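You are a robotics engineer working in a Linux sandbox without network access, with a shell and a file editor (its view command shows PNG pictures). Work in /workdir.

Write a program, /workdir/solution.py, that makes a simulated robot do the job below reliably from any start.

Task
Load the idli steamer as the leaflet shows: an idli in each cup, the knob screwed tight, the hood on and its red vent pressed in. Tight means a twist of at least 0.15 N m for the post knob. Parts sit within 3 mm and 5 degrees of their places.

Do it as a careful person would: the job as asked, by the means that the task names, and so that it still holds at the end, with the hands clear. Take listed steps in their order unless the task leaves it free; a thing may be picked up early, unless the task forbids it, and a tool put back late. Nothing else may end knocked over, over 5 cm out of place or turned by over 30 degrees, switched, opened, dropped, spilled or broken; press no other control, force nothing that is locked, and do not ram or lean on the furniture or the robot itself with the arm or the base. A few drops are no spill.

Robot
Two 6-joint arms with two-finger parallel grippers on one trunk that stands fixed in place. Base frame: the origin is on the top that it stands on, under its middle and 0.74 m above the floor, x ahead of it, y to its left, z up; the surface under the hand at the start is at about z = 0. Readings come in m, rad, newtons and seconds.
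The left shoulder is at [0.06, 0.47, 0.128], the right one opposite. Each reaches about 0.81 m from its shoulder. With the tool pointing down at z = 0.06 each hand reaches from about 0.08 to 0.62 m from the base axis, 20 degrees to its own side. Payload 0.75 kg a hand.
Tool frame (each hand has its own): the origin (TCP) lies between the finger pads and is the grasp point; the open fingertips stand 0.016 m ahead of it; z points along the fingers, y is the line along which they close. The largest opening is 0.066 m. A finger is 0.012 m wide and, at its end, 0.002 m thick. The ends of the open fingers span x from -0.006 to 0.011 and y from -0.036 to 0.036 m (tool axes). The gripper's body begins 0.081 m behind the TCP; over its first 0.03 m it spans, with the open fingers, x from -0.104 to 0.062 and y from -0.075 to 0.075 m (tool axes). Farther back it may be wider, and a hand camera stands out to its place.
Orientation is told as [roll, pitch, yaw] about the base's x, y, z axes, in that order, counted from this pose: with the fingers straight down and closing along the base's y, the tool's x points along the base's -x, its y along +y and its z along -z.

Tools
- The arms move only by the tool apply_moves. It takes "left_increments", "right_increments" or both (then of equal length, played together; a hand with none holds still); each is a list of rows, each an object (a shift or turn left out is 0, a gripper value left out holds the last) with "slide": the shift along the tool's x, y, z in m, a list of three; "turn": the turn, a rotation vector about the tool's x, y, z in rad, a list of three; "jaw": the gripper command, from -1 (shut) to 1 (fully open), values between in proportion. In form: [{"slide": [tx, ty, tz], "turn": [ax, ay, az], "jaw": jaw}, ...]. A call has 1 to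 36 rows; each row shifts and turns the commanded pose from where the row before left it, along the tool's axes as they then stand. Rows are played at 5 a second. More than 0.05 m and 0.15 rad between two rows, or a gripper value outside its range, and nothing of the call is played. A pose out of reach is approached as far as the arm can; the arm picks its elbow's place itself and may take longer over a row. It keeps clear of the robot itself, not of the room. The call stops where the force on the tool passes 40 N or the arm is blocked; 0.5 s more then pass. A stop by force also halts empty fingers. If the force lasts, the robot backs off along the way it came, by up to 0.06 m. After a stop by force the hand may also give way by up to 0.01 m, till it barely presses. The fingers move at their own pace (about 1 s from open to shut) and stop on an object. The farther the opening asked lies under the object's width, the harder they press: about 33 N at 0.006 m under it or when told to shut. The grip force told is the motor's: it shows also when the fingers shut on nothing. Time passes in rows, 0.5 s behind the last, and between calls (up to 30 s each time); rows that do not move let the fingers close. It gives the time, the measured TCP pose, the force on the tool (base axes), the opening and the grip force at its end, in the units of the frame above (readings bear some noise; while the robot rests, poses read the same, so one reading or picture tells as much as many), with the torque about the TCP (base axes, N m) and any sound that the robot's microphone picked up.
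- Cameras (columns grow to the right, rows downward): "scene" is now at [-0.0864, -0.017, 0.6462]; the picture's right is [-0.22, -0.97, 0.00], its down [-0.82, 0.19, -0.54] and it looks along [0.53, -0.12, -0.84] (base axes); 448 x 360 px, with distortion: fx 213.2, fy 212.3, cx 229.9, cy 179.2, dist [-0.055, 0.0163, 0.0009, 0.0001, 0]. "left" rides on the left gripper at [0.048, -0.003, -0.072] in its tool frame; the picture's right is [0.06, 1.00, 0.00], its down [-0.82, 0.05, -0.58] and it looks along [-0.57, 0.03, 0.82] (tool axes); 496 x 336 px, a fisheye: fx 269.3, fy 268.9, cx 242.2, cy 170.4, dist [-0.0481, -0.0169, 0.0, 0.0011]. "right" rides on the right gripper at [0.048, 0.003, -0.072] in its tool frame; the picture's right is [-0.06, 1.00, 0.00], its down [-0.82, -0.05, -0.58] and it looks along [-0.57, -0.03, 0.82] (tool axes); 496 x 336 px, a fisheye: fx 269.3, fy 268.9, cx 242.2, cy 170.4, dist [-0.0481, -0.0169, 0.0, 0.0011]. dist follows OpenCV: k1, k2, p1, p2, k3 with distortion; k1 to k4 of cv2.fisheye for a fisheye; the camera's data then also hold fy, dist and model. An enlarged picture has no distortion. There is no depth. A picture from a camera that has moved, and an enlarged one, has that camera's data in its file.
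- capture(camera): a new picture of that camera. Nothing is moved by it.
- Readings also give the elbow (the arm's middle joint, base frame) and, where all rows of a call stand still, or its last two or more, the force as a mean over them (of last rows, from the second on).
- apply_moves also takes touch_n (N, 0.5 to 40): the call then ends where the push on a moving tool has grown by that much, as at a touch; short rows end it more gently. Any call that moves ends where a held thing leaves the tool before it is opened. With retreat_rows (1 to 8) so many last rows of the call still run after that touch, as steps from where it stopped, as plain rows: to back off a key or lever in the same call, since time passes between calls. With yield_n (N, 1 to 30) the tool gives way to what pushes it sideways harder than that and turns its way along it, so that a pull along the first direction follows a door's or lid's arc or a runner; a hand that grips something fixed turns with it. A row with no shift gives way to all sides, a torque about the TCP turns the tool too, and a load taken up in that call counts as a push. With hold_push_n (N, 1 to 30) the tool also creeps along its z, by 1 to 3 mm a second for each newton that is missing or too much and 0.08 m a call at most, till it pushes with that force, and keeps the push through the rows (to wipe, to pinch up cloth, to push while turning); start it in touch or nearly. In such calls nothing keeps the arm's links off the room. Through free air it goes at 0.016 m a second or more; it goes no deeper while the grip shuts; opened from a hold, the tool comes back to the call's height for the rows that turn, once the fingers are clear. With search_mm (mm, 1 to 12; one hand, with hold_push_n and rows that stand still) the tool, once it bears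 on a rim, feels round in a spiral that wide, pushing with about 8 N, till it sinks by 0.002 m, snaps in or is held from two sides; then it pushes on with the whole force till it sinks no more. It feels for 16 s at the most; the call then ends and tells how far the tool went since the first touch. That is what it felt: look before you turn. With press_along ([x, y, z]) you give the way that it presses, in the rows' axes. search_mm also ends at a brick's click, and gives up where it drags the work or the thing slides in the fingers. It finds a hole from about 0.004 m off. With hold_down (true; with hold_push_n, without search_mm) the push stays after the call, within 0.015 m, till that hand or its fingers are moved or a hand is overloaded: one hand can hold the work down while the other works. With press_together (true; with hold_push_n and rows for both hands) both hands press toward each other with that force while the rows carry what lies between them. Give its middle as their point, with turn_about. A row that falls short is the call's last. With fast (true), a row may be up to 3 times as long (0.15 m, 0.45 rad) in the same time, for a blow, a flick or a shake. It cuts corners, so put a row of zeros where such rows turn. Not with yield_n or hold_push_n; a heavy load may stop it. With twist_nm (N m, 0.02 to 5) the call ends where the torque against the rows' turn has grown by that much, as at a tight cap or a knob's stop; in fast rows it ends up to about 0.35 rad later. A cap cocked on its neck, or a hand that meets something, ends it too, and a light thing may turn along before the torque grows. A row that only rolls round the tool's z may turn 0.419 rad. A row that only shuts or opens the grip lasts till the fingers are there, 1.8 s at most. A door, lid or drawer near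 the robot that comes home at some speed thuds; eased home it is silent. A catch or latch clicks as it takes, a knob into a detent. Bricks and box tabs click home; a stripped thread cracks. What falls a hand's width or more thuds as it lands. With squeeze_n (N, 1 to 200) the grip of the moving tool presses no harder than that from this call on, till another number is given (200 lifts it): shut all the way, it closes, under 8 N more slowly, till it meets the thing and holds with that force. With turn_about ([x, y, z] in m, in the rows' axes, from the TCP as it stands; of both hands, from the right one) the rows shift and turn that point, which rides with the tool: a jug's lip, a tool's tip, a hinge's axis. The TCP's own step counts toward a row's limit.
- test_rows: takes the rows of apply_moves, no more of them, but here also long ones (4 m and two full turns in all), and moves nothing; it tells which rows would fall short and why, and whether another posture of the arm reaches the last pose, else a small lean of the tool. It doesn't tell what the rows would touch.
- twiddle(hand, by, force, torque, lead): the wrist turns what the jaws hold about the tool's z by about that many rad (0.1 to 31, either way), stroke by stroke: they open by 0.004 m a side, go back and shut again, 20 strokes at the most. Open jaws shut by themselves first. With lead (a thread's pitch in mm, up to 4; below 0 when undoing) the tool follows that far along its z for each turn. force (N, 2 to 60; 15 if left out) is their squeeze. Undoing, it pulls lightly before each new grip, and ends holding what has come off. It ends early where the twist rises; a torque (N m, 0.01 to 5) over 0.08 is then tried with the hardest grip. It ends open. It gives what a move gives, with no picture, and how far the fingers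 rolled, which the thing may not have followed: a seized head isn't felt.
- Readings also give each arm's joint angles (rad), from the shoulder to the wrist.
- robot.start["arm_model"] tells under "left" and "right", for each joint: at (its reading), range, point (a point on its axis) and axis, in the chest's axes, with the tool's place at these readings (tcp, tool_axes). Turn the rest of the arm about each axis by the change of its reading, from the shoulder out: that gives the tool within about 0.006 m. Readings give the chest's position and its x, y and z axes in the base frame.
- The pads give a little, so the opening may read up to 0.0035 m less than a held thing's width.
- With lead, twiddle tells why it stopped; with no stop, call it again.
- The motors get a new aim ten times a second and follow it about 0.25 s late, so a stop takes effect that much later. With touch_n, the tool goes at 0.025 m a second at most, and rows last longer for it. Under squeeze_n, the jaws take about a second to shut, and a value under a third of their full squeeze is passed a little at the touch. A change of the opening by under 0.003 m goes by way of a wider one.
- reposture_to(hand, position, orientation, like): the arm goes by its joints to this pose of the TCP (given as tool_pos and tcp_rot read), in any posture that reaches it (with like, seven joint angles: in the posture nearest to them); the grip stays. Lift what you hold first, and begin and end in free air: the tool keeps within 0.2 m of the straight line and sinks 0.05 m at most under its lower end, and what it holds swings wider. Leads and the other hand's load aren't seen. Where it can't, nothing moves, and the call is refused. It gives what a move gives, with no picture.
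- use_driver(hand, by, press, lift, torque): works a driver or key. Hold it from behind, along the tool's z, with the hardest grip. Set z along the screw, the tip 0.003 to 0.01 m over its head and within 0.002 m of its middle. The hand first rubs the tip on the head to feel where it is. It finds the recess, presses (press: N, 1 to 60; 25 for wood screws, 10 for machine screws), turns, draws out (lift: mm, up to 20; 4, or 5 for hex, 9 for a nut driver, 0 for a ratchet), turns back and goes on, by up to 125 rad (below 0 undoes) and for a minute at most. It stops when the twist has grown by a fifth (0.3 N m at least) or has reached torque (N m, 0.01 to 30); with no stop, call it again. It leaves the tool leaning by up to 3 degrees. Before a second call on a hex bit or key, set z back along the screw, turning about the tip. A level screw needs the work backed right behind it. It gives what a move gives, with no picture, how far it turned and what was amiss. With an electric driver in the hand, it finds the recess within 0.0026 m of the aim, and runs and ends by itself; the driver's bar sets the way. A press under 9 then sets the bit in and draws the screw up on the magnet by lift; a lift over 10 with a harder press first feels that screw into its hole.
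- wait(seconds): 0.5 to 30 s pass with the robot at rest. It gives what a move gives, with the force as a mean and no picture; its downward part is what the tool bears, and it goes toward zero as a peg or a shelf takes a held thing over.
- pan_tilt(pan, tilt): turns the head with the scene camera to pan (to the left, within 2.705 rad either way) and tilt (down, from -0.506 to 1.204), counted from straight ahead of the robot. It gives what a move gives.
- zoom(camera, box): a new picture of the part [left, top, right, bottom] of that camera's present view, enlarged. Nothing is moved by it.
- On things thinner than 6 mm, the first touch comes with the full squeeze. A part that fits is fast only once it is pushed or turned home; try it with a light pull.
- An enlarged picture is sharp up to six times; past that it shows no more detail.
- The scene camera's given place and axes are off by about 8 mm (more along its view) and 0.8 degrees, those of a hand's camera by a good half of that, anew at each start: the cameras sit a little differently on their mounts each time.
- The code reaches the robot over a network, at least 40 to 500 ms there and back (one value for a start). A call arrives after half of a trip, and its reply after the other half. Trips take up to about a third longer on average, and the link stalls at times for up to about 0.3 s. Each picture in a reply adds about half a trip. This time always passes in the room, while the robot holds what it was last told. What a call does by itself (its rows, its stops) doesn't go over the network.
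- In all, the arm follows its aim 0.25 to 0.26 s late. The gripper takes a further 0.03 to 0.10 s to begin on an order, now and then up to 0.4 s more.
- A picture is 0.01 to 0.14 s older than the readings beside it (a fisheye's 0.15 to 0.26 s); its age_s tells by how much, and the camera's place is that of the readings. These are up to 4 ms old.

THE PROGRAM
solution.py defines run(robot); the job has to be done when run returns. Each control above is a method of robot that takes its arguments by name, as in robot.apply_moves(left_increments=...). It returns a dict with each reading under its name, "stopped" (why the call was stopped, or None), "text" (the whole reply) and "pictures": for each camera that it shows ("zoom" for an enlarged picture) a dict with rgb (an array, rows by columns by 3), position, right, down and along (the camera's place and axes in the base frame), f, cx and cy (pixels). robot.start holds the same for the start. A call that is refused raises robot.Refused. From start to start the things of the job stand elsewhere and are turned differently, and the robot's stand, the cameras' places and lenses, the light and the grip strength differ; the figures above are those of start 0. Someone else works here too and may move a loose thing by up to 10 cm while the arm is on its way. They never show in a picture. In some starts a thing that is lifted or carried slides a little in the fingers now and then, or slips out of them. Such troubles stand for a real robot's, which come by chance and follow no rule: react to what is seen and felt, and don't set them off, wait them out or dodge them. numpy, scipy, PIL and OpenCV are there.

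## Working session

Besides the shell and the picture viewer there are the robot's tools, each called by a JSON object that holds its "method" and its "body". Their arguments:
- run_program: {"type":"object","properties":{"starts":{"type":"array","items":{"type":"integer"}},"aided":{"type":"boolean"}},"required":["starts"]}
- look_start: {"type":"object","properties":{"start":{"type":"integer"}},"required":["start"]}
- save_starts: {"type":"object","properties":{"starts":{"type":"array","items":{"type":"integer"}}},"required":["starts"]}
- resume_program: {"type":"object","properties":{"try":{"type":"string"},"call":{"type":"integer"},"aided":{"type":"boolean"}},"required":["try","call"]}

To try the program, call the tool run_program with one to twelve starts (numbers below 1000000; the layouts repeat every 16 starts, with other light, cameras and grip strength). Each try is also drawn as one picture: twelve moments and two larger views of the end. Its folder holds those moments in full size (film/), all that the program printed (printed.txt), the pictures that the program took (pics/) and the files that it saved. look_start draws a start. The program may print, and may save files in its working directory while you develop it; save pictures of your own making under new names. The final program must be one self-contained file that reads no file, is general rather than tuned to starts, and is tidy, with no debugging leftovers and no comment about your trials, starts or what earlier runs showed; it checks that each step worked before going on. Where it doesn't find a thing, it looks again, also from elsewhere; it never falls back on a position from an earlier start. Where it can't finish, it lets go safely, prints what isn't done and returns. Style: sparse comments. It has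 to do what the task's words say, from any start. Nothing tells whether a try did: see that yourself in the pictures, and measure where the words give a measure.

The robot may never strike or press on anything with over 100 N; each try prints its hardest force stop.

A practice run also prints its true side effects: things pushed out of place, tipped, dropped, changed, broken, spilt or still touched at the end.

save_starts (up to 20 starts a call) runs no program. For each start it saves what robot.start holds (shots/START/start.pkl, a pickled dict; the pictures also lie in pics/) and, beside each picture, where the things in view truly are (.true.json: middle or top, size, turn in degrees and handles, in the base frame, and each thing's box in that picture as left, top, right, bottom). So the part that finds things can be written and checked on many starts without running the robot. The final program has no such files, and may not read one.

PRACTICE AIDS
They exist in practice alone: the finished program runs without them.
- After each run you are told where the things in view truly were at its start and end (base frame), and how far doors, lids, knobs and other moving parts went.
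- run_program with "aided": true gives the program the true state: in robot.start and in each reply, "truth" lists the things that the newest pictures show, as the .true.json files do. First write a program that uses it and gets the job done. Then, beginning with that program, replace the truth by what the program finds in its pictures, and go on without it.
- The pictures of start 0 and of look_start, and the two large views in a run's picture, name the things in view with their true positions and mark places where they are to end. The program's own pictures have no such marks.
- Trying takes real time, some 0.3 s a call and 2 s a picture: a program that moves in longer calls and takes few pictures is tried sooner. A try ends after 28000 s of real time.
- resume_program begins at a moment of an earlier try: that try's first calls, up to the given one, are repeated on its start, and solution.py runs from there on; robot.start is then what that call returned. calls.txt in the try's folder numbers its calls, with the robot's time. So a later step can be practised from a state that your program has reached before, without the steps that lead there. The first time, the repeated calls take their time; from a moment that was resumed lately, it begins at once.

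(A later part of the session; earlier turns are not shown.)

View /workdir/runs/034_start1030/film.png

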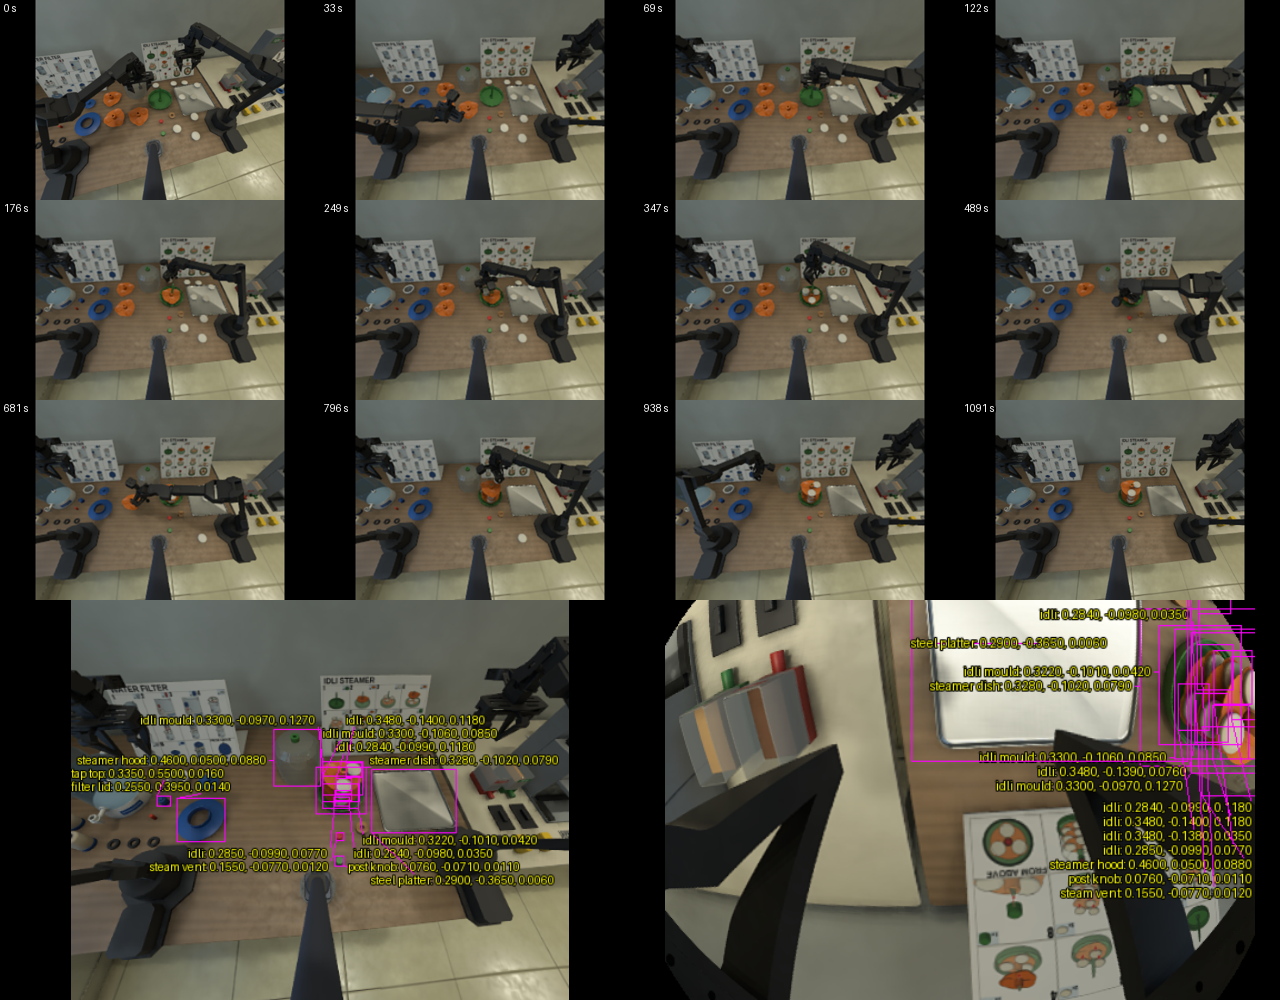

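```bash
cd /workdir; cat src/p8_steps.py
```

```text
# ------------------------------------------------------------------ the job

ROLL_LIMIT = 2.7
KNOB_SEAT, VENT_SEAT, HOOD_TOP = (COLLAR + 3 * HUB) * MM, .1663, .176
TIGHT = .3
TRIES = 7


class Job(Hands):

    def __init__(self, robot):
        super().__init__(robot)
        self.checked = 0

    def seated(self, kind):
        return [t for t in self.all(kind) if t.home]

    def lacking(self, kind):
        return COUNT[kind] - sum(not t.missing for t in self.all(kind))

    def locate(self, kind):
        """Seeks things that are not accounted for: from the head, then with the hand where the head cannot see."""
        if self.lacking(kind):
            self.survey()
        if self.lacking(kind) and kind is CAKE and self.tiers:
            self.search_mould()
        if self.lacking(kind) and kind is KNOB and self.checked == 3:
            self.search_post()
        tall = [t.place * [1, 1, 0] for t in self.all(DISH) + self.all(HOOD, aboard=False)]
        lost = [t.place * [1, 1, 0] for t in self.all(kind) if t.missing]
        for point in lost + [p + .15 * unit(p) for p in tall] + list(grid([.3, -.17, 0], (.12, .3), (.24, .3))):
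            if self.lacking(kind) and any(self.view(self.right, point, *way, .26) for way in ((0, -10), (40, 5), (-40, 5), (0, 30))):
                cam = self.right.picture()
                self.mask(cam)
                self.match(kind, cam, [fit for fit in self.detect(cam, kind, point, .16, min(COUNT[kind], 5)) if fit.good])
        for thing in self.all(kind, aboard=False):
            if thing.fallen and not thing.missing and kind in (KNOB, VENT):
                self.stand_up(thing)

    def search_mould(self):
        """An idli that was lost on the way may have fallen on the top mould."""
        cam, mould = self.inspect(), self.tiers[-1]
        taken = np.array([mould.place] + [t.place for t in self.all(CAKE, aboard=True) if t.place[2] > mould.place[2] - .003])
        for idli in [t for t in self.all(CAKE) if t.missing][:1]:
            for _, place in seek(cam, CAKE, mould.place + [0, 0, .007], .07, 2, lambda X: norm((X[:, None] - taken)[..., :2]).min(1) > .03):
                fit = Fit([cam], CAKE.shape, shift(*place), narrowing(cam, place, .006), (.008, .008, .004, .1, .1, .001),
                          self.screens(mould), shift(*CAKE.middle))
                if idli.missing and fit.good and abs(fit.T[2, 3] - place[2]) < .012:
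                    idli.T, idli.aboard, idli.missing = fit.T, True, False

    def search_post(self):
        """A knob that was lost from the hand may still be on the post."""
        cam = self.inspect()
        for score, place in seek(cam, KNOB, put(self.one(DISH).T, [0, 0, KNOB_SEAT + .004]), .006):
            for knob in self.all(KNOB) if score > .5 else ():
                knob.T, knob.aboard, knob.missing = shift(*place), True, False

    def find(self, kind):
        """The things of a kind that are still to be put; one that lies badly on the steamer comes first."""
        self.locate(kind)
        found = [t for t in self.all(kind) if not t.home and not t.missing]
        if not found:
            raise Trouble('no %s was found' % kind.name)
        return [t for t in found if t.aboard] or found

    def inspect(self):
        """Measures from above where the steamer stands; returns the picture."""
        arm, dish = self.right, self.one(DISH)
        top = (self.tiers or [dish])[-1]
        for yaw, tilt in ((0, -5), (-40, 5), (30, 15)):
            if self.view(arm, top.place + [0, 0, .02], yaw, tilt, max(.2, .26 - top.place[2])):
                cam = arm.picture(np.vstack([dish.hull(.01), top.hull(.015)]))
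                if self.look(arm, top, .025, cam):
                    self.look(arm, dish, .003, cam)
                    return cam
        raise Trouble('the steamer is not where it was')

    def thread(self, arm, seat, top, depth, slack):
        """Lowers the load by depth into or over what it meets at the height top above seat."""
        for offset in SPIRAL:
            there = shift(*offset) @ seat
            self.aim(arm, up(top + .0025, there), slack)
            if self.lower(arm, up(top - depth, there), speed=.02) < depth / 2:
                return there
            self.lower(arm, up(top + .006, there))
            self.look_at_load(arm)
        raise Trouble('the %s does not go on' % arm.load.kind.name)

    def full_stack(self):
        """Stand-ins for the steamer when it is loaded."""
        top = up((COLLAR + 2 * HUB) * MM, self.one(DISH).T)
        return [Thing(MOULD, top)] + [Thing(CAKE, top @ shift(*(cup + [0, 0, CUP_FLOOR]) * MM)) for cup in CUPS]

    def make_room(self):
        """The knob and the vent are moved now if the loaded steamer would be in the way of taking them."""
        gone, extra = self.all(MOULD, aboard=False) + self.all(CAKE, aboard=False), self.full_stack()
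        for kind, tilts in ((KNOB, np.zeros(1)), (VENT, np.arange(0, 31, 10))):
            self.locate(kind)
            for thing in self.all(kind, aboard=False):
                if not thing.missing and self.pick_cost(self.right, thing, tilts, gone, extra).min() > 4:
                    self.relay(thing, tilts, gone, extra)
            gone, extra = gone + self.all(KNOB) + self.all(HOOD), extra + [Thing(HOOD, up(LEDGE * MM, self.one(DISH).T))]

    def draw_steamer(self):
        """Carries the steamer a little way off by its post if the hood leaves the hand no room at the cups."""
        arm, dish, hood, tilts = self.right, self.one(DISH), self.one(HOOD), np.arange(35, 56, 5)
        if not hood or len(self.tiers) > 2 or norm(hood.place - dish.place) > .195:
            return
        self.inspect()
        places = dish.place + .03 * circle(24)
        vacant = self.vacant(places, .092, *[t for t in self.things if t.aboard])
        way = shift(*places[(norm(places - hood.place) + .015 * vacant).argmax()] - dish.place)
        stud = up(.152 - KNOB.middle[2], dish.T)        # it is gripped as a knob would be that sat there
        cost = sum(self.pick_cost(arm, Thing(KNOB, T), tilts, [dish]) for T in (stud, way @ stud))
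        if not np.isfinite(cost).any():
            raise Trouble('there is no room to grasp the post')
        G = stud @ grasps(KNOB, tilts)[np.unravel_index(cost.argmin(), cost.shape)]
        self.go(arm, back(G, .05))
        arm.jaws(.04)
        arm.slide(G)
        arm.settle(G, [0, 0, KNOB.depth], (.001, .001, .025))
        arm.jaws(0, squeeze_n=SQUEEZE[KNOB])
        if arm.width > .004:
            arm.slide(up(.005, G), up(.005, way @ G), way @ G, speed=.03, free=False)
            self.move_steamer(dish, way @ dish.T)
        arm.jaws(.04)
        arm.slide(back(arm.tool(), .05))
        self.survey()

    def stack_mould(self):
        arm, dish, tilts = self.right, self.one(DISH), np.arange(35, 56, 5)
        if self.tiers:
            self.survey()
        else:
            self.inspect()
            self.draw_steamer()
            self.find_post()
        self.make_room()
        height = (COLLAR + HUB * len(self.tiers)) * MM
        top = STUD_TOP * MM - height
        mould = min(self.find(MOULD), key=lambda t: norm(t.place - SHOULDER['right']))
        later = self.put_cost(arm, mould, up(height, dish.T), tilts, top + .015)
        if norm(mould.place - SHOULDER['right']) > .735 or not (self.pick_cost(arm, mould, tilts) + later).min() < later.min() + 3:
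            self.relay(mould, tilts)
        self.inspect()
        self.take(arm, mould, tilts, later)
        seat = up(height, dish.T)
        seat = seat @ self.bring(arm, seat, top + .015, THIRDS)
        self.check_steamer()
        seat = self.thread(arm, seat, top, .012, (.0006, .001, .012))
        if self.lower(arm, up(-.002, seat)) > .005 and self.lower(arm, up(-.012, seat)) > .015:
            self.lower(arm, up(top + .01, seat))
            raise Trouble('the mould does not go down the post')
        mould.T, mould.aboard, mould.home = seat, True, True
        self.tiers.append(mould)
        self.release(arm, .06)
        self.look(arm, mould, .007)

    def cups(self):
        return [upright(self.tiers[-1].T @ shift(*(cup + [0, 0, CUP_FLOOR]) * MM)) for cup in CUPS]

    def fill_cup(self):
        arm, mould, tilts = self.right, self.tiers[-1], np.arange(-25, 26, 5)
        self.draw_steamer()
        loose = self.find(CAKE)
        plans = {i: self.put_cost(arm, loose[0], cup, tilts, .035) for i, cup in enumerate(self.cups())
                 if all(norm(t.place - cup[:3, 3]) > .02 for t in self.seated(CAKE))}
        order = sorted(plans, key=lambda i: -min(plans[i].min(), 50) + 99 * np.isinf(plans[i].min()))
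        later = plans[order[0]]
        if not np.isfinite(later).any():
            raise Trouble('there is no room at the cups')
        # Those that the growing stack will hem in go first.
        costs = [(self.pick_cost(arm, t, tilts) + later).min() - min(self.pick_cost(arm, t, tilts[::2], extra=self.full_stack()).min(), 8)
                 for t in loose]
        idli = loose[np.argmin(costs)]
        if not np.isfinite(min(costs)):
            self.relay(idli, tilts[[later.argmin()]])
        self.take(arm, idli, tilts, later)

        def cup(index, off):
            """Where the idli is let go: with the fingertips over the cup's rim, off farther from the post."""
            T = self.cups()[index]
            tips = put(T @ inv(arm.grip), np.vstack(finger_points(arm.width)))[:, 2].min()
            return up(max(.002, mould.place[2] + CUP_RIM * MM + .002 - tips), shift(*off * unit((T[:3, 3] - mould.place) * [1, 1, 0])) @ T)

        index, off = min(itertools.product(order, (.006, .003, 0)),
                         key=lambda way: self.room(arm, cup(*way), .035).min() - 400 * way[1] + 40 * order.index(way[0]))
        turned = self.bring(arm, cup(index, off), .035)
        if not self.look(arm, mould, .007):
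            self.check_steamer()
        arm.slide(up(.006, cup(index, .7 * off)) @ turned @ inv(arm.grip))
        self.aim(arm, cup(index, .0005) @ turned, (.0008, .001, .04))
        idli.T, idli.aboard = self.cups()[index], True
        self.release(arm, .04)
        cam = arm.picture()
        self.look(arm, mould, .004, cam)
        self.check_cup(idli, cam, .004)

    def check_cup(self, idli, cam, slack):
        T = self.sight(self.right, idli, .006, cam)
        idli.home = T is None or norm(put(T, CAKE.middle)[:2] - put(idli.T, CAKE.middle)[:2]) < slack
        if not idli.home:
            idli.T = T
            raise Trouble('an idli does not sit in its cup')
        rgb, seen = cam.read(cam.project(put(idli.T, circle(12) * .012 + CAKE.middle)))
        if T is None and (tint(rgb, 'orange') * seen).mean() > .8:
            idli.home, idli.aboard, idli.missing = False, False, True
            raise Trouble('a cup is empty')

    def check_tier(self):
        """Looks at the full mould from above."""
        cam, mould = self.inspect(), self.tiers[-1]
        for idli in self.seated(CAKE):
            if idli.place[2] > mould.place[2] - .003:
                self.check_cup(idli, cam, .003)
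        self.checked = len(self.tiers)

    def set_knob(self):
        arm, knob, tilts = self.right, self.find(KNOB)[0], np.zeros(1)
        if knob.aboard:
            return
        dish = self.one(DISH)
        later = self.put_cost(arm, knob, up(STUD_TOP * MM, dish.T), tilts, .035)
        if not (self.pick_cost(arm, knob, tilts) + later).min() < 12:
            self.relay(knob, tilts)
        self.take(arm, knob, tilts, later)
        turned = self.bring(arm, up(STUD_TOP * MM, dish.T), .035)
        if not self.look(arm, self.tiers[-1], .007):
            self.check_steamer()
        seat = up(STUD_TOP * MM, dish.T) @ turned
        self.aim(arm, up(.003, seat), (.0005, .001, .012))
        self.lower(arm, up(-.004, seat), speed=.015)
        knob.aboard = True

    def stroke(self, arm):
        """Turns the knob as far as the wrist goes, bearing down so that the dish stays; False where the twist rose."""
        while arm.q[5] < ROLL_LIMIT - .1:
            arm.press(13)
            if not arm.roll(min(ROLL_LIMIT - arm.q[5], 2.1), .06, twist_nm=.13):
                return False
        return True

    def tighten(self, arm):
        """Turns on in small steps; returns the twist that was reached."""
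        arm.press(10)
        level, felt = arm.tool()[2, 3], [0, 0, 0]
        while len(felt) < 25 and np.mean(felt[-3:]) < TIGHT and arm.tool()[2, 3] > level - .003 and arm.roll(.03, .04):
            felt.append(arm.reply['right_moment'][2])
        return np.mean(felt[-3:])

    def regrip(self, arm, knob):
        if arm.load:
            arm.press(0)
            arm.load = None
            arm.jaws(.054)
        else:
            cost = self.pick_cost(arm, knob, np.zeros(1))[0]
            above = up(.05, upright(knob.T) @ grasps(KNOB, np.zeros(1))[0, cost.argmin()])
            self.go(arm, above)
            arm.jaws(.054)
            if self.look(arm, knob, .012):
                arm.slide(shift(*put(knob.T, KNOB.middle) - put(above, [0, 0, KNOB.depth])) @ above)
        arm.roll(-ROLL_LIMIT - arm.q[5], .4)
        knob.T = upright(knob.T)
        T = self.sight(arm, knob, .005)
        if T is None:
            knob.aboard, knob.missing = False, True
            raise Trouble('the knob is not to be seen on the post')
        dish = self.one(DISH)
        self.move_steamer(dish, shift(*(T - dish.T)[:2, 3]) @ dish.T)
        knob.T = upright(T)
        goal = shift(*put(T, KNOB.middle)) @ turn('z', heading(arm.tool() @ DOWN)) @ DOWN @ shift(-.001, 0, -KNOB.depth - .001)
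        arm.settle(goal, [0, 0, KNOB.depth], (.001, .0015, .025))
        arm.jaws(0, squeeze_n=SQUEEZE[KNOB])
        arm.load, arm.grip = knob, inv(arm.tool()) @ knob.T
        self.check_grip(arm)

    def screw_knob(self):
        arm, knob, dish = self.right, self.one(KNOB), self.one(DISH)
        snug, felt = not arm.load, 0
        for _ in range(14):
            if snug or arm.q[5] > ROLL_LIMIT - .1:
                self.regrip(arm, knob)
            height = knob.place[2] - dish.place[2]
            if snug:
                felt = self.tighten(arm)
            snug = felt > TIGHT / 2 if snug else not self.stroke(arm)
            self.check_grip(arm)
            if felt >= TIGHT:
                break
        arm.press(0)
        self.release(arm, .04)
        knob.T = up(height, dish.T)
        if felt < TIGHT or height > KNOB_SEAT + .004:
            raise Trouble('the knob does not come tight on the mould')
        knob.T, knob.home = up(KNOB_SEAT, dish.T), True

    def put_hood(self):
        arm, dish, tilts, rise = self.right, self.one(DISH), HOOD_TILTS, .175
        self.survey()
        self.make_room()
        hood = self.find(HOOD)[0]
        later = self.put_cost(arm, hood, up(LEDGE * MM, dish.T), tilts, rise)
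        if not hood.aboard:
            if not (self.pick_cost(arm, hood, tilts) + later).min() < later.min() + 8:
                self.relay(hood, tilts)
            self.inspect()
        self.take(arm, hood, tilts, later)
        seat = up(LEDGE * MM, dish.T)
        seat = seat @ self.bring(arm, seat, rise)
        self.check_steamer()
        self.aim(arm, up(.03, seat), (.001, .002, .01))
        seat = self.thread(arm, seat, .009, .01, (.0006, .001, .01))
        hood.aboard = True
        self.release(arm, .06)
        self.look(arm, hood, .007)
        off = put(hood.T, HOOD.middle) - put(seat, HOOD.middle)
        if norm(off[:2]) > .004 or off[2] > .003:
            raise Trouble('the hood does not sit in the dish')
        hood.T, hood.home = shift(*off) @ seat, True

    def press_vent(self):
        arm, vent, hood, tilts = self.right, self.find(VENT)[0], self.one(HOOD), np.arange(0, 31, 10)
        later = self.put_cost(arm, vent, up(HOOD_TOP, hood.T), tilts, .03)
        if not (self.pick_cost(arm, vent, tilts) + later).min() < 12:
            self.relay(vent, tilts)
        self.take(arm, vent, tilts, later)
        turned = self.bring(arm, up(HOOD_TOP, hood.T), .03)
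        if not self.look(arm, hood, .007):
            self.check_steamer()
        arm.heard = []
        seat = self.thread(arm, up(VENT_SEAT, hood.T) @ turned, HOOD_TOP - VENT_SEAT, .0075, (.0005, .001, .015))
        vent.T, vent.aboard = up(.0015, seat), True
        self.release(arm, .04)
        if not self.look(arm, vent, .005) or norm(vent.place - put(hood.T, [0, 0, VENT_SEAT])) > .006:
            raise Trouble('the vent is not in the hood')
        self.push(arm, put(vent.T, [0, 0, VENT.rings[-1, 1]]))
        if arm.heard[-1:] != ['snap']:
            raise Trouble('the vent did not snap in')
        vent.home = True

    def push(self, arm, point):
        """Presses down on the point with the shut fingertips till something snaps."""
        tips = np.array([[-.002, 0, .016], [.008, 0, .016]])
        T = arm.tool()
        corners = put(T, tips)
        T = shift(*point - [*corners.mean(0)[:2], corners[:, 2].min()]) @ T
        arm.jaws(0, squeeze_n=SQUEEZE[CAKE])
        arm.slide(up(.012, T))
        arm.slide(up(.001, T), speed=.03, free=False)
        for force in (10, 16, 22, 28):
            if 'snap' not in arm.heard:
                arm.press(force)
        arm.press(0)
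        arm.slide(up(.04, arm.tool()))

    def put_aside(self, arm):
        """Frees the hand: the load is left on the steamer if it is there, else set down on the table, upright if that can be done."""
        self.check_grip(arm)
        thing = arm.load
        if thing.aboard:
            arm.press(0)
            return self.release(arm, .04)
        held = shift(*-put(thing.T, thing.kind.middle)[:2], -thing.hull()[:, 2].min()) @ thing.T
        for pose, height in itertools.product((EYE, held), (0, .004, .008, .016)):
            for spot in self.spots(thing)[:150:5] @ up(height, pose):
                if self.room(arm, spot, .03).min() < 4 + 500 * height:
                    thing.fallen |= pose is held
                    return self.set_down(arm, spot)
        raise Trouble('there is no free place for the ' + thing.kind.name)

    def recover(self):
        for arm in self.arms:
            any(self.attempt(self.put_aside, arm) for _ in range(3) if arm.load)
            if arm.load:        # the last resort: down where it is, till it touches
                arm.load.missing = True
                arm.slide(up(-arm.load.hull()[:, 2].min(), arm.tool()), free=False, touch_n=10)
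                self.release(arm)
            arm.jaws(OPEN)
        if self.calibrated:
            self.survey()

    def remaining(self):
        """The steps that are still to be done, in their order."""
        tiers, idlis, knob = len(self.tiers), len(self.seated(CAKE)), self.one(KNOB)
        steps = [] if self.calibrated else [self.calibrate]
        for tier in range(1, 4):
            steps += [self.stack_mould] * (tiers < tier) + [self.fill_cup] * min(3, 3 * tier - idlis)
            steps += [self.check_tier] * (self.checked < tier)
        steps += [self.set_knob] * (not (knob and knob.aboard))
        return steps + [s for s, kind in ((self.screw_knob, KNOB), (self.put_hood, HOOD), (self.press_vent, VENT)) if not self.seated(kind)]

    def attempt(self, action, *arguments):
        try:
            action(*arguments)
        except (Trouble, self.robot.Refused, ValueError, ArithmeticError, LookupError) as trouble:
            print('%s: %s' % (action.__name__.replace('_', ' '), trouble))
            return False
        return True


def run(robot):
    job = Job(robot)
    fewest, failures = np.inf, 0
    while job.remaining() and failures < TRIES:
        if len(job.remaining()) < fewest:
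            fewest, failures = len(job.remaining()), 0
        if not job.attempt(job.remaining()[0]):
            failures += 1
            any(job.attempt(job.recover) for _ in range(4))
    for arm in job.arms:
        job.attempt(job.park, arm)
    if job.remaining():
        print('Not done:', ', '.join(action.__name__.replace('_', ' ') for action in job.remaining()))
```

```bash
cd /workdir; ls runs/034_start1030/fits | sed -n 55,115p | tr '\n' ' '; cat view.py | head -30; python3 view.py 3 496 1.3 runs/034_start1030/fits/f07[0-2]* runs/034_start1030/fits/f08[12]* runs/034_start1030/fits/f109*
```

```text
f055_look_at_load.jpg f056_look_at_load.jpg f057_look_at_load.jpg f058_sight.jpg f059_sight.jpg f060_look_at_load.jpg f061_sight.jpg f062_sight.jpg f063_sight.jpg f064_sight.jpg f065_sight.jpg f066_sight.jpg f067_sight.jpg f068_sight.jpg f069_sight.jpg f070_look_at_load.jpg f071_look_at_load.jpg f072_sight.jpg f073_look_at_load.jpg f074_look_at_load.jpg f075_look_at_load.jpg f076_look_at_load.jpg f077_look_at_load.jpg f078_look_at_load.jpg f079_look_at_load.jpg f080_look_at_load.jpg f081_sight.jpg f082_sight.jpg f083_sight.jpg f084_sight.jpg f085_sight.jpg f086_sight.jpg f087_sight.jpg f088_sight.jpg f089_sight.jpg f090_sight.jpg f091_look_at_load.jpg f092_look_at_load.jpg f093_sight.jpg f094_look_at_load.jpg f095_sight.jpg f096_sight.jpg f097_sight.jpg f098_look_at_load.jpg f099_look_at_load.jpg f100_sight.jpg f101_look_at_load.jpg f102_sight.jpg f103_sight.jpg f104_sight.jpg f105_sight.jpg f106_sight.jpg f107_sight.jpg f108_sight.jpg f109_sight.jpg f110_sight.jpg f111_sight.jpg f112_sight.jpg f113_sight.jpg f114_sight.jpg f115_sight.jpg import sys,cv2,numpy as np
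def mont(paths,out,cols=2,size=None,gain=1.0):
    ims=[cv2.imread(p) if isinstance(p,str) else p for p in paths]
    W=size or max(i.shape[1] for i in ims)
    ims=[cv2.resize(i,(W,int(i.shape[0]*W/i.shape[1])),interpolation=cv2.INTER_CUBIC if W>i.shape[1] else cv2.INTER_AREA) for i in ims]
    H=max(i.shape[0] for i in ims)
    rows=(len(ims)+cols-1)//cols
    M=np.zeros((rows*H,cols*W,3),np.uint8)
    for k,i in enumerate(ims):
        if gain!=1: i=(255*(i/255.)**(1/gain)).astype(np.uint8)
        i=i.copy()
        if isinstance(paths[k],str): cv2.putText(i,paths[k].split('/')[-1][:-4],(3,14),0,.5,(0,255,255),1)
        M[k//cols*H:k//cols*H+i.shape[0],k%cols*W:k%cols*W+W]=i
    cv2.imwrite(out,M)
if __name__=='__main__':
    mont(sys.argv[4:],'tmp/v.png',int(sys.argv[1]),int(sys.argv[2]),float(sys.argv[3]))
def scatter(x,y,c=None,title='',W=300,H=260,line=False):
    im=np.full((H,W,3),255,np.uint8); x,y=np.asarray(x,float),np.asarray(y,float)
    lo,hi=np.array([x.min(),y.min()]),np.array([x.max(),y.max()]); pad=(hi-lo)*.06+1e-9; lo,hi=lo-pad,hi+pad
    f=lambda a,b:(int((a-lo[0])/(hi[0]-lo[0])*W),int(H-(b-lo[1])/(hi[1]-lo[1])*H))
    cv2.line(im,f(lo[0],0),f(hi[0],0),(180,180,180)); cv2.line(im,f(0,lo[1]),f(0,hi[1]),(180,180,180))
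    c=np.zeros(len(x)) if c is None else (np.asarray(c,float)-np.min(c))/(np.ptp(c)+1e-9)
    for a,b,k in zip(x,y,c): cv2.circle(im,f(a,b),2,(int(255*(1-k)),0,int(255*k)),-1)
    cv2.putText(im,'%s y %.3g..%.3g'%(title,y.min(),y.max()),(3,12),0,.45,(0,0,0)); cv2.putText(im,'x %.3g..%.3g'%(x.min(),x.max()),(3,H-4),0,.45,(0,0,0)); cv2.rectangle(im,(0,0),(W-1,H-1),(0,0,0))
    return im
```

```bash
cd /workdir; cat src/p7_work.py
```

```text
# ------------------------------------------------------- taking and putting

YAWS = rad(np.arange(0, 360, 7.5))
THIRDS = THIRD * np.arange(3)
SQUEEZE = {CAKE: 10, MOULD: 200, KNOB: 200, VENT: 200, HOOD: 200}
HOVER = {CAKE: .05, MOULD: .085, KNOB: .05, VENT: .05, HOOD: .06}
SPIRAL = np.vstack([np.zeros(3), .002 * circle(6), .004 * circle(10)])
SLIDES = [EYE, shift(0, 0, .006), shift(0, 0, -.006), shift(.006), shift(-.006), shift(0, 0, .012)]
SWINGS = list(turn('y', np.outer([.15, .3, .45, .6, .8], [1, -1]).ravel()))
HOOD_TILTS = np.arange(40, 61, 5)
CLEARING = np.array([.25, -.08, 0])


def up(height, T):
    return shift(0, 0, height) @ T


def back(T, way):
    return T @ shift(0, 0, -way)


def opening(kind, spare):
    return min(kind.width + spare, OPEN)


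def grasps(kind, tilts):
    """Tool poses in the part's own frame, by tilt and yaw."""
    return back(shift(*kind.middle) @ hand(YAWS, rad(tilts)[:, None]), kind.depth)


def resting(kind, angle):
    """The pose of a part that lies tipped by angle, with its middle over the origin."""
    T = turn('y', angle) @ shift(*-kind.middle)
    return up(-put(T, kind.hull)[:, 2].min(), T)


def passes(G, way, rise):
    """The poses that a hand goes through at G: drawn back along the fingers, there, and lifted."""
    return np.stack([back(G, way), back(G, way / 2), G, up(rise / 2, G), up(rise, G)], -3)


def best_of(fits):
    """The first fit that is good enough, else the best, where the first has a start."""
    tried = []
    for fit in fits:
        if fit.strength > .85:
            return fit
        tried.append(fit)
    return max(tried, key=lambda fit: fit.strength + .07 * (fit is tried[0]))


class Hands(World):

    def screens(self, thing):
        """What may hide the thing from a hand's camera."""
        return [(t.kind.shape, t.T) for t in self.things if t is not thing and not t.missing and norm(t.place - thing.place) < .2]

    def sight(self, arm, thing, doubt, cam=None):
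        """The pose of a thing as the hand's camera sees it, sought within doubt of its known place; or None."""
        kind = thing.kind
        cam = cam or arm.picture(None if kind is DISH else thing.hull(doubt))
        tip = .03 if kind is CAKE or thing.aboard and kind is not DISH else .005
        prior = (.008, .008, .002 if thing.aboard or kind is CAKE else .0012, tip, tip, .1 if kind is MOULD else .001)

        def guesses():
            if doubt < .01 or thing.aboard or lean(thing.T) > .6:
                yield thing.T
            for _, place in seek(cam, kind, thing.place, doubt, 3) if doubt >= .01 else ():
                guess = shift(*place - thing.place) @ thing.T
                if kind is MOULD and norm(place - thing.place) > .015:
                    guess = guess @ turn('z', wrap(heading(mould_pose(cam, place)) - heading(guess), THIRD))
                yield guess
            if doubt >= .01 and not thing.aboard:
                yield from shift(*np.vstack([np.zeros(3), .007 * circle(5)]).T) @ thing.T

        def fitted(T):
            return Fit([cam], POST if kind is DISH else kind.shape, T, narrowing(cam, put(T, kind.middle), min(doubt, .006)),
                       prior, self.screens(thing), shift(*kind.middle))

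        fit = best_of(map(fitted, guesses()))
        if kind is CAKE and .5 < fit.strength < .85:        # it may lean on something
            fit = best_of([fit, fitted(fit.T)])
        ray, sunk = put(fit.T, kind.middle) - cam.pose[:3, 3], -.002 - put(fit.T, kind.hull)[:, 2].min()
        return shift(*ray * max(sunk, 0) / min(ray[2], -.02)) @ fit.T if fit.good else None     # nothing lies under the table

    def look(self, arm, thing, doubt=.025, cam=None):
        """Brings a thing's pose up to date; the whole steamer goes with any part that sits on it."""
        T = self.sight(arm, thing, doubt, cam)
        if T is not None and thing.home:
            self.move_steamer(thing, T)
        elif T is not None:
            thing.T = T
        return T is not None

    def pick_cost(self, arm, thing, tilts, gone=(), extra=()):
        kind = thing.kind
        poses = thing.T @ grasps(kind, tilts)
        cost = self.space(thing, *gone, extra=extra).cost(arm, passes(poses, HOVER[kind], .03), opening(kind, .013))
        for pose in thing.failed:
            cost += 3 * ramp(norm((poses - pose)[..., :3, :3].reshape(*cost.shape, 9)), 1.2, 0)
        return cost

    def put_cost(self, arm, thing, target, tilts, rise):
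        """By tilt and grasp yaw, for the best of the turns that the part may be given at target."""
        kind = thing.kind
        cost = self.space(thing).cost(arm, passes(target @ grasps(kind, tilts), .03, rise), opening(kind, .008))
        if kind is MOULD and target[2, 3] > .01:
            return np.tile(cost.reshape(len(tilts), 3, -1).min(1), 3)
        return cost.min(1, keepdims=True)

    def distrust(self, thing, why):
        """The thing has to be found anew."""
        thing.missing, thing.aboard = not thing.home, thing.home
        self.phantoms.append(thing.place)
        raise Trouble(why % thing.kind.name)

    def grasp(self, arm, thing, tilts, later):
        """Shuts the fingers on the thing with the best grasp, given what each would cost later on."""
        kind = thing.kind
        for _ in range(3):
            cost, before = self.pick_cost(arm, thing, tilts) + later, thing.place
            if not np.isfinite(cost).any():
                self.distrust(thing, 'there is no room to grasp the %s')
            grasp = grasps(kind, tilts)[np.unravel_index(cost.argmin(), cost.shape)]
            thing.failed.append(thing.T @ grasp)
            self.go(arm, back(thing.T @ grasp, HOVER[kind]))
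            if not self.look(arm, thing):
                self.distrust(thing, 'the %s is not where it was')
            if norm(thing.place - before) < .01:
                break
            thing.failed.pop()
        goal = thing.T @ grasp
        arm.jaws(opening(kind, .013))
        arm.slide(back(goal, .012))
        arm.slide(goal, speed=.04, free=False)
        if not arm.settle(goal, [0, 0, kind.depth], (.001, .001, .025)) and norm((arm.tool() - goal)[:3, 3]) > .003:
            arm.slide(back(goal, .04), free=False)
            raise Trouble('the fingers did not get round the ' + kind.name)
        arm.jaws(0, squeeze_n=SQUEEZE[kind])
        arm.load, arm.grip = thing, inv(arm.tool()) @ thing.T
        arm.grip[1, 3] -= put(arm.grip, kind.middle)[1]
        self.check_grip(arm)

    def take(self, arm, thing, tilts, later):
        self.grasp(arm, thing, tilts, later)
        thing.aboard = thing.fallen = False
        arm.slide(up(.025, arm.tool()))
        self.look_at_load(arm)
        thing.failed = []

    def check_grip(self, arm):
        thing = arm.load
        thing.T = arm.tool() @ arm.grip
        if abs(arm.width + .001 - thing.kind.width) > .005:
            arm.load, thing.missing, thing.aboard = None, not thing.home, thing.home
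            raise Trouble('the %s is not in the fingers' % thing.kind.name)

    def look_at_load(self, arm):
        """Measures how the load lies in the fingers; returns how far it has slid."""
        self.check_grip(arm)
        thing, kind = arm.load, arm.load.kind
        cam, before = arm.picture(thing.hull(.012)), thing.hull()
        prior = (.002 if kind is KNOB else .004, .0007, .004, .015, .04 if kind in (CAKE, KNOB) else .1, .015)

        def fitted(T, doubt):
            return Fit([cam], kind.shape, T, narrowing(cam, put(T, kind.middle), doubt), prior, pivot=inv(T) @ pads)

        pads = arm.tool() @ shift(0, 0, kind.depth)
        fit = fitted(thing.T, .002)
        for slips, enough in ((SLIDES, .85), (SWINGS[:2 if kind is CAKE else None], .6 if kind in SMALL else .85)):
            if fit.strength < enough:
                fit = best_of(itertools.chain([fit], (fitted(pads @ slip @ inv(pads) @ thing.T, .006) for slip in slips)))
        if norm(put(fit.T, kind.hull) - put(thing.T, kind.hull)).max() > .003:
            fit = fitted(fit.T, .003)
        if fit.strength < .45:
            if thing.fallen:        # it is only being put aside
                return 0.
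            thing.fallen = True
            raise Trouble('the %s lies badly in the fingers' % kind.name)
        thing.T, arm.grip = fit.T, inv(arm.tool()) @ fit.T
        return norm(thing.hull() - before).max()

    def room(self, arm, target, rise, turns=YAWS):
        """The cost of putting the load at target, for each of the turns about target's axis."""
        poses = target @ turn('z', turns) @ inv(arm.grip)
        return self.space().cost(arm, passes(poses, .03, rise), opening(arm.load.kind, .008))

    def bring(self, arm, target, rise, turns=YAWS):
        """Carries the load to rise above target; returns the best of the turns."""
        cost = self.room(arm, target, rise, turns)
        if not np.isfinite(cost).any():
            raise Trouble('no room to put the %s down' % arm.load.kind.name)
        turned = turn('z', turns[cost.argmin()])
        self.go(arm, up(rise, target @ turned @ inv(arm.grip)))
        if self.look_at_load(arm) > .004 and not np.isfinite(self.room(arm, target @ turned, rise, np.zeros(1))).all():
            raise Trouble('the %s has slid too far in the fingers' % arm.load.kind.name)
        return turned

    def aim(self, arm, T, slack):
        """Moves the load to T, closely."""
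        for _ in range(3):
            arm.slide(T @ inv(arm.grip), speed=.05)
            arm.settle(T @ inv(arm.grip), arm.grip[:3, 3], slack)
            if self.look_at_load(arm) < .0012:
                break

    def lower(self, arm, T, speed=.04):
        """Moves the load toward T, in touch with something; returns how far it stays above."""
        arm.slide(T @ inv(arm.grip), speed=speed, free=False)
        self.check_grip(arm)
        return arm.load.place[2] - T[2, 3]

    def release(self, arm, way=.03):
        thing, arm.load = arm.load, None
        arm.jaws(opening(thing.kind, .008))
        arm.slide(back(arm.tool(), way))

    def set_down(self, arm, spot):
        thing = arm.load
        spot = spot @ self.bring(arm, spot, .03)
        self.lower(arm, up(-.002, spot))
        self.release(arm)
        thing.T = shift(*put(thing.T, thing.kind.middle)[:2]) @ turn('z', heading(thing.T))

    def spots(self, thing):
        """Free places on the table, the handiest first."""
        radius = thing.kind.columns[0, 2] + .028
        places = self.bare[self.bare[:, 2] > radius] * [1, 1, 0]
        places = places[self.vacant(places, radius, thing) & (places[:, 0] > .1)]
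        return shift(*places[np.argsort(norm(places - CLEARING))].T)

    def relay(self, thing, tilts, gone=(), extra=()):
        """Moves a thing to where the right hand can grasp it with one of the tilts, if there is such a place."""
        anyhow = np.arange(-30, 61, 10)
        for arm in sorted(self.arms, key=lambda arm: norm(thing.place - arm.foot[:3, 3]) + .1 * (arm is self.left)):
            pick = self.pick_cost(arm, thing, anyhow)
            for spot in self.spots(thing)[:120 * (pick.min() < 12):3]:
                if self.pick_cost(self.right, Thing(thing.kind, spot), tilts, [thing, *gone], extra).min() < 1.5:
                    later = self.put_cost(arm, thing, spot, anyhow, .03)
                    if later.min() < 1.5 and (pick + later).min() < 14:
                        self.park(self.left if arm is self.right else self.right)
                        self.take(arm, thing, anyhow, later)
                        self.set_down(arm, spot)
                        self.park(self.left)
                        return
        for hood in self.all(HOOD, aboard=False) if thing.kind in SMALL else ():        # it may be what hems the thing in
            if self.pick_cost(self.right, thing, anyhow).min() > 12 > self.pick_cost(self.right, thing, anyhow, [hood]).min():
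                self.relay(hood, HOOD_TILTS)

    def toppled(self, thing):
        """Looks from close by how a part lies that may have fallen."""
        arm, kind = self.right, thing.kind
        if not any(self.view(arm, thing.place + [0, 0, .012], *way, .14) for way in ((0, 0), (50, 20), (-50, 20), (0, 35))):
            return False
        cam = arm.picture(thing.hull(.03))
        found = seek(cam, kind, thing.place * [1, 1, 0], .03)
        if not found:
            self.distrust(thing, 'the %s is not where it was')
        rests = [EYE, resting(kind, np.pi)] + [turn('z', yaw) @ resting(kind, tip) for yaw in YAWS[::4] for tip in rad([50, 90])]
        poses = [Fit([cam], kind.shape, T, narrowing(cam, T[:3, 3], .006), (.008, .008, .002, .01, .01, .3), self.screens(thing),
                     inv(T) @ shift(*put(T, kind.middle))).T for T in shift(*found[0][1]) @ rests]
        thing.T = max(poses, key=lambda T: sharpness(cam, kind.shape, T) + .3 * (lean(T) < .3))
        return lean(thing.T) > .3

    def stand_up(self, thing):
        """Brings a toppled part upright by quarter turns, with a new grasp for each."""
        arm, kind, tilts = self.right, thing.kind, np.arange(-135, 136, 10)
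        for _ in range(5):
            thing.fallen = self.toppled(thing)
            if not thing.fallen:
                return
            pick, options = self.pick_cost(arm, thing, tilts), []
            for spot in self.spots(thing)[:48:16]:
                stood = self.put_cost(arm, thing, spot, tilts, .03)
                options.append((stood, spot))
                for T in () if (pick + stood).min() < 6 else spot @ turn('z', YAWS[::4]) @ resting(kind, np.pi / 2):
                    after = (self.pick_cost(arm, Thing(kind, T), tilts, [thing]) + stood).min()
                    options.append((self.put_cost(arm, thing, T, tilts, .03) + min(after, 10) + 6, T))
            later, goal = min(options, key=lambda option: (pick + option[0]).min())
            self.take(arm, thing, tilts, later)
            self.set_down(arm, goal)
        raise Trouble('the %s does not stand up' % kind.name)
```

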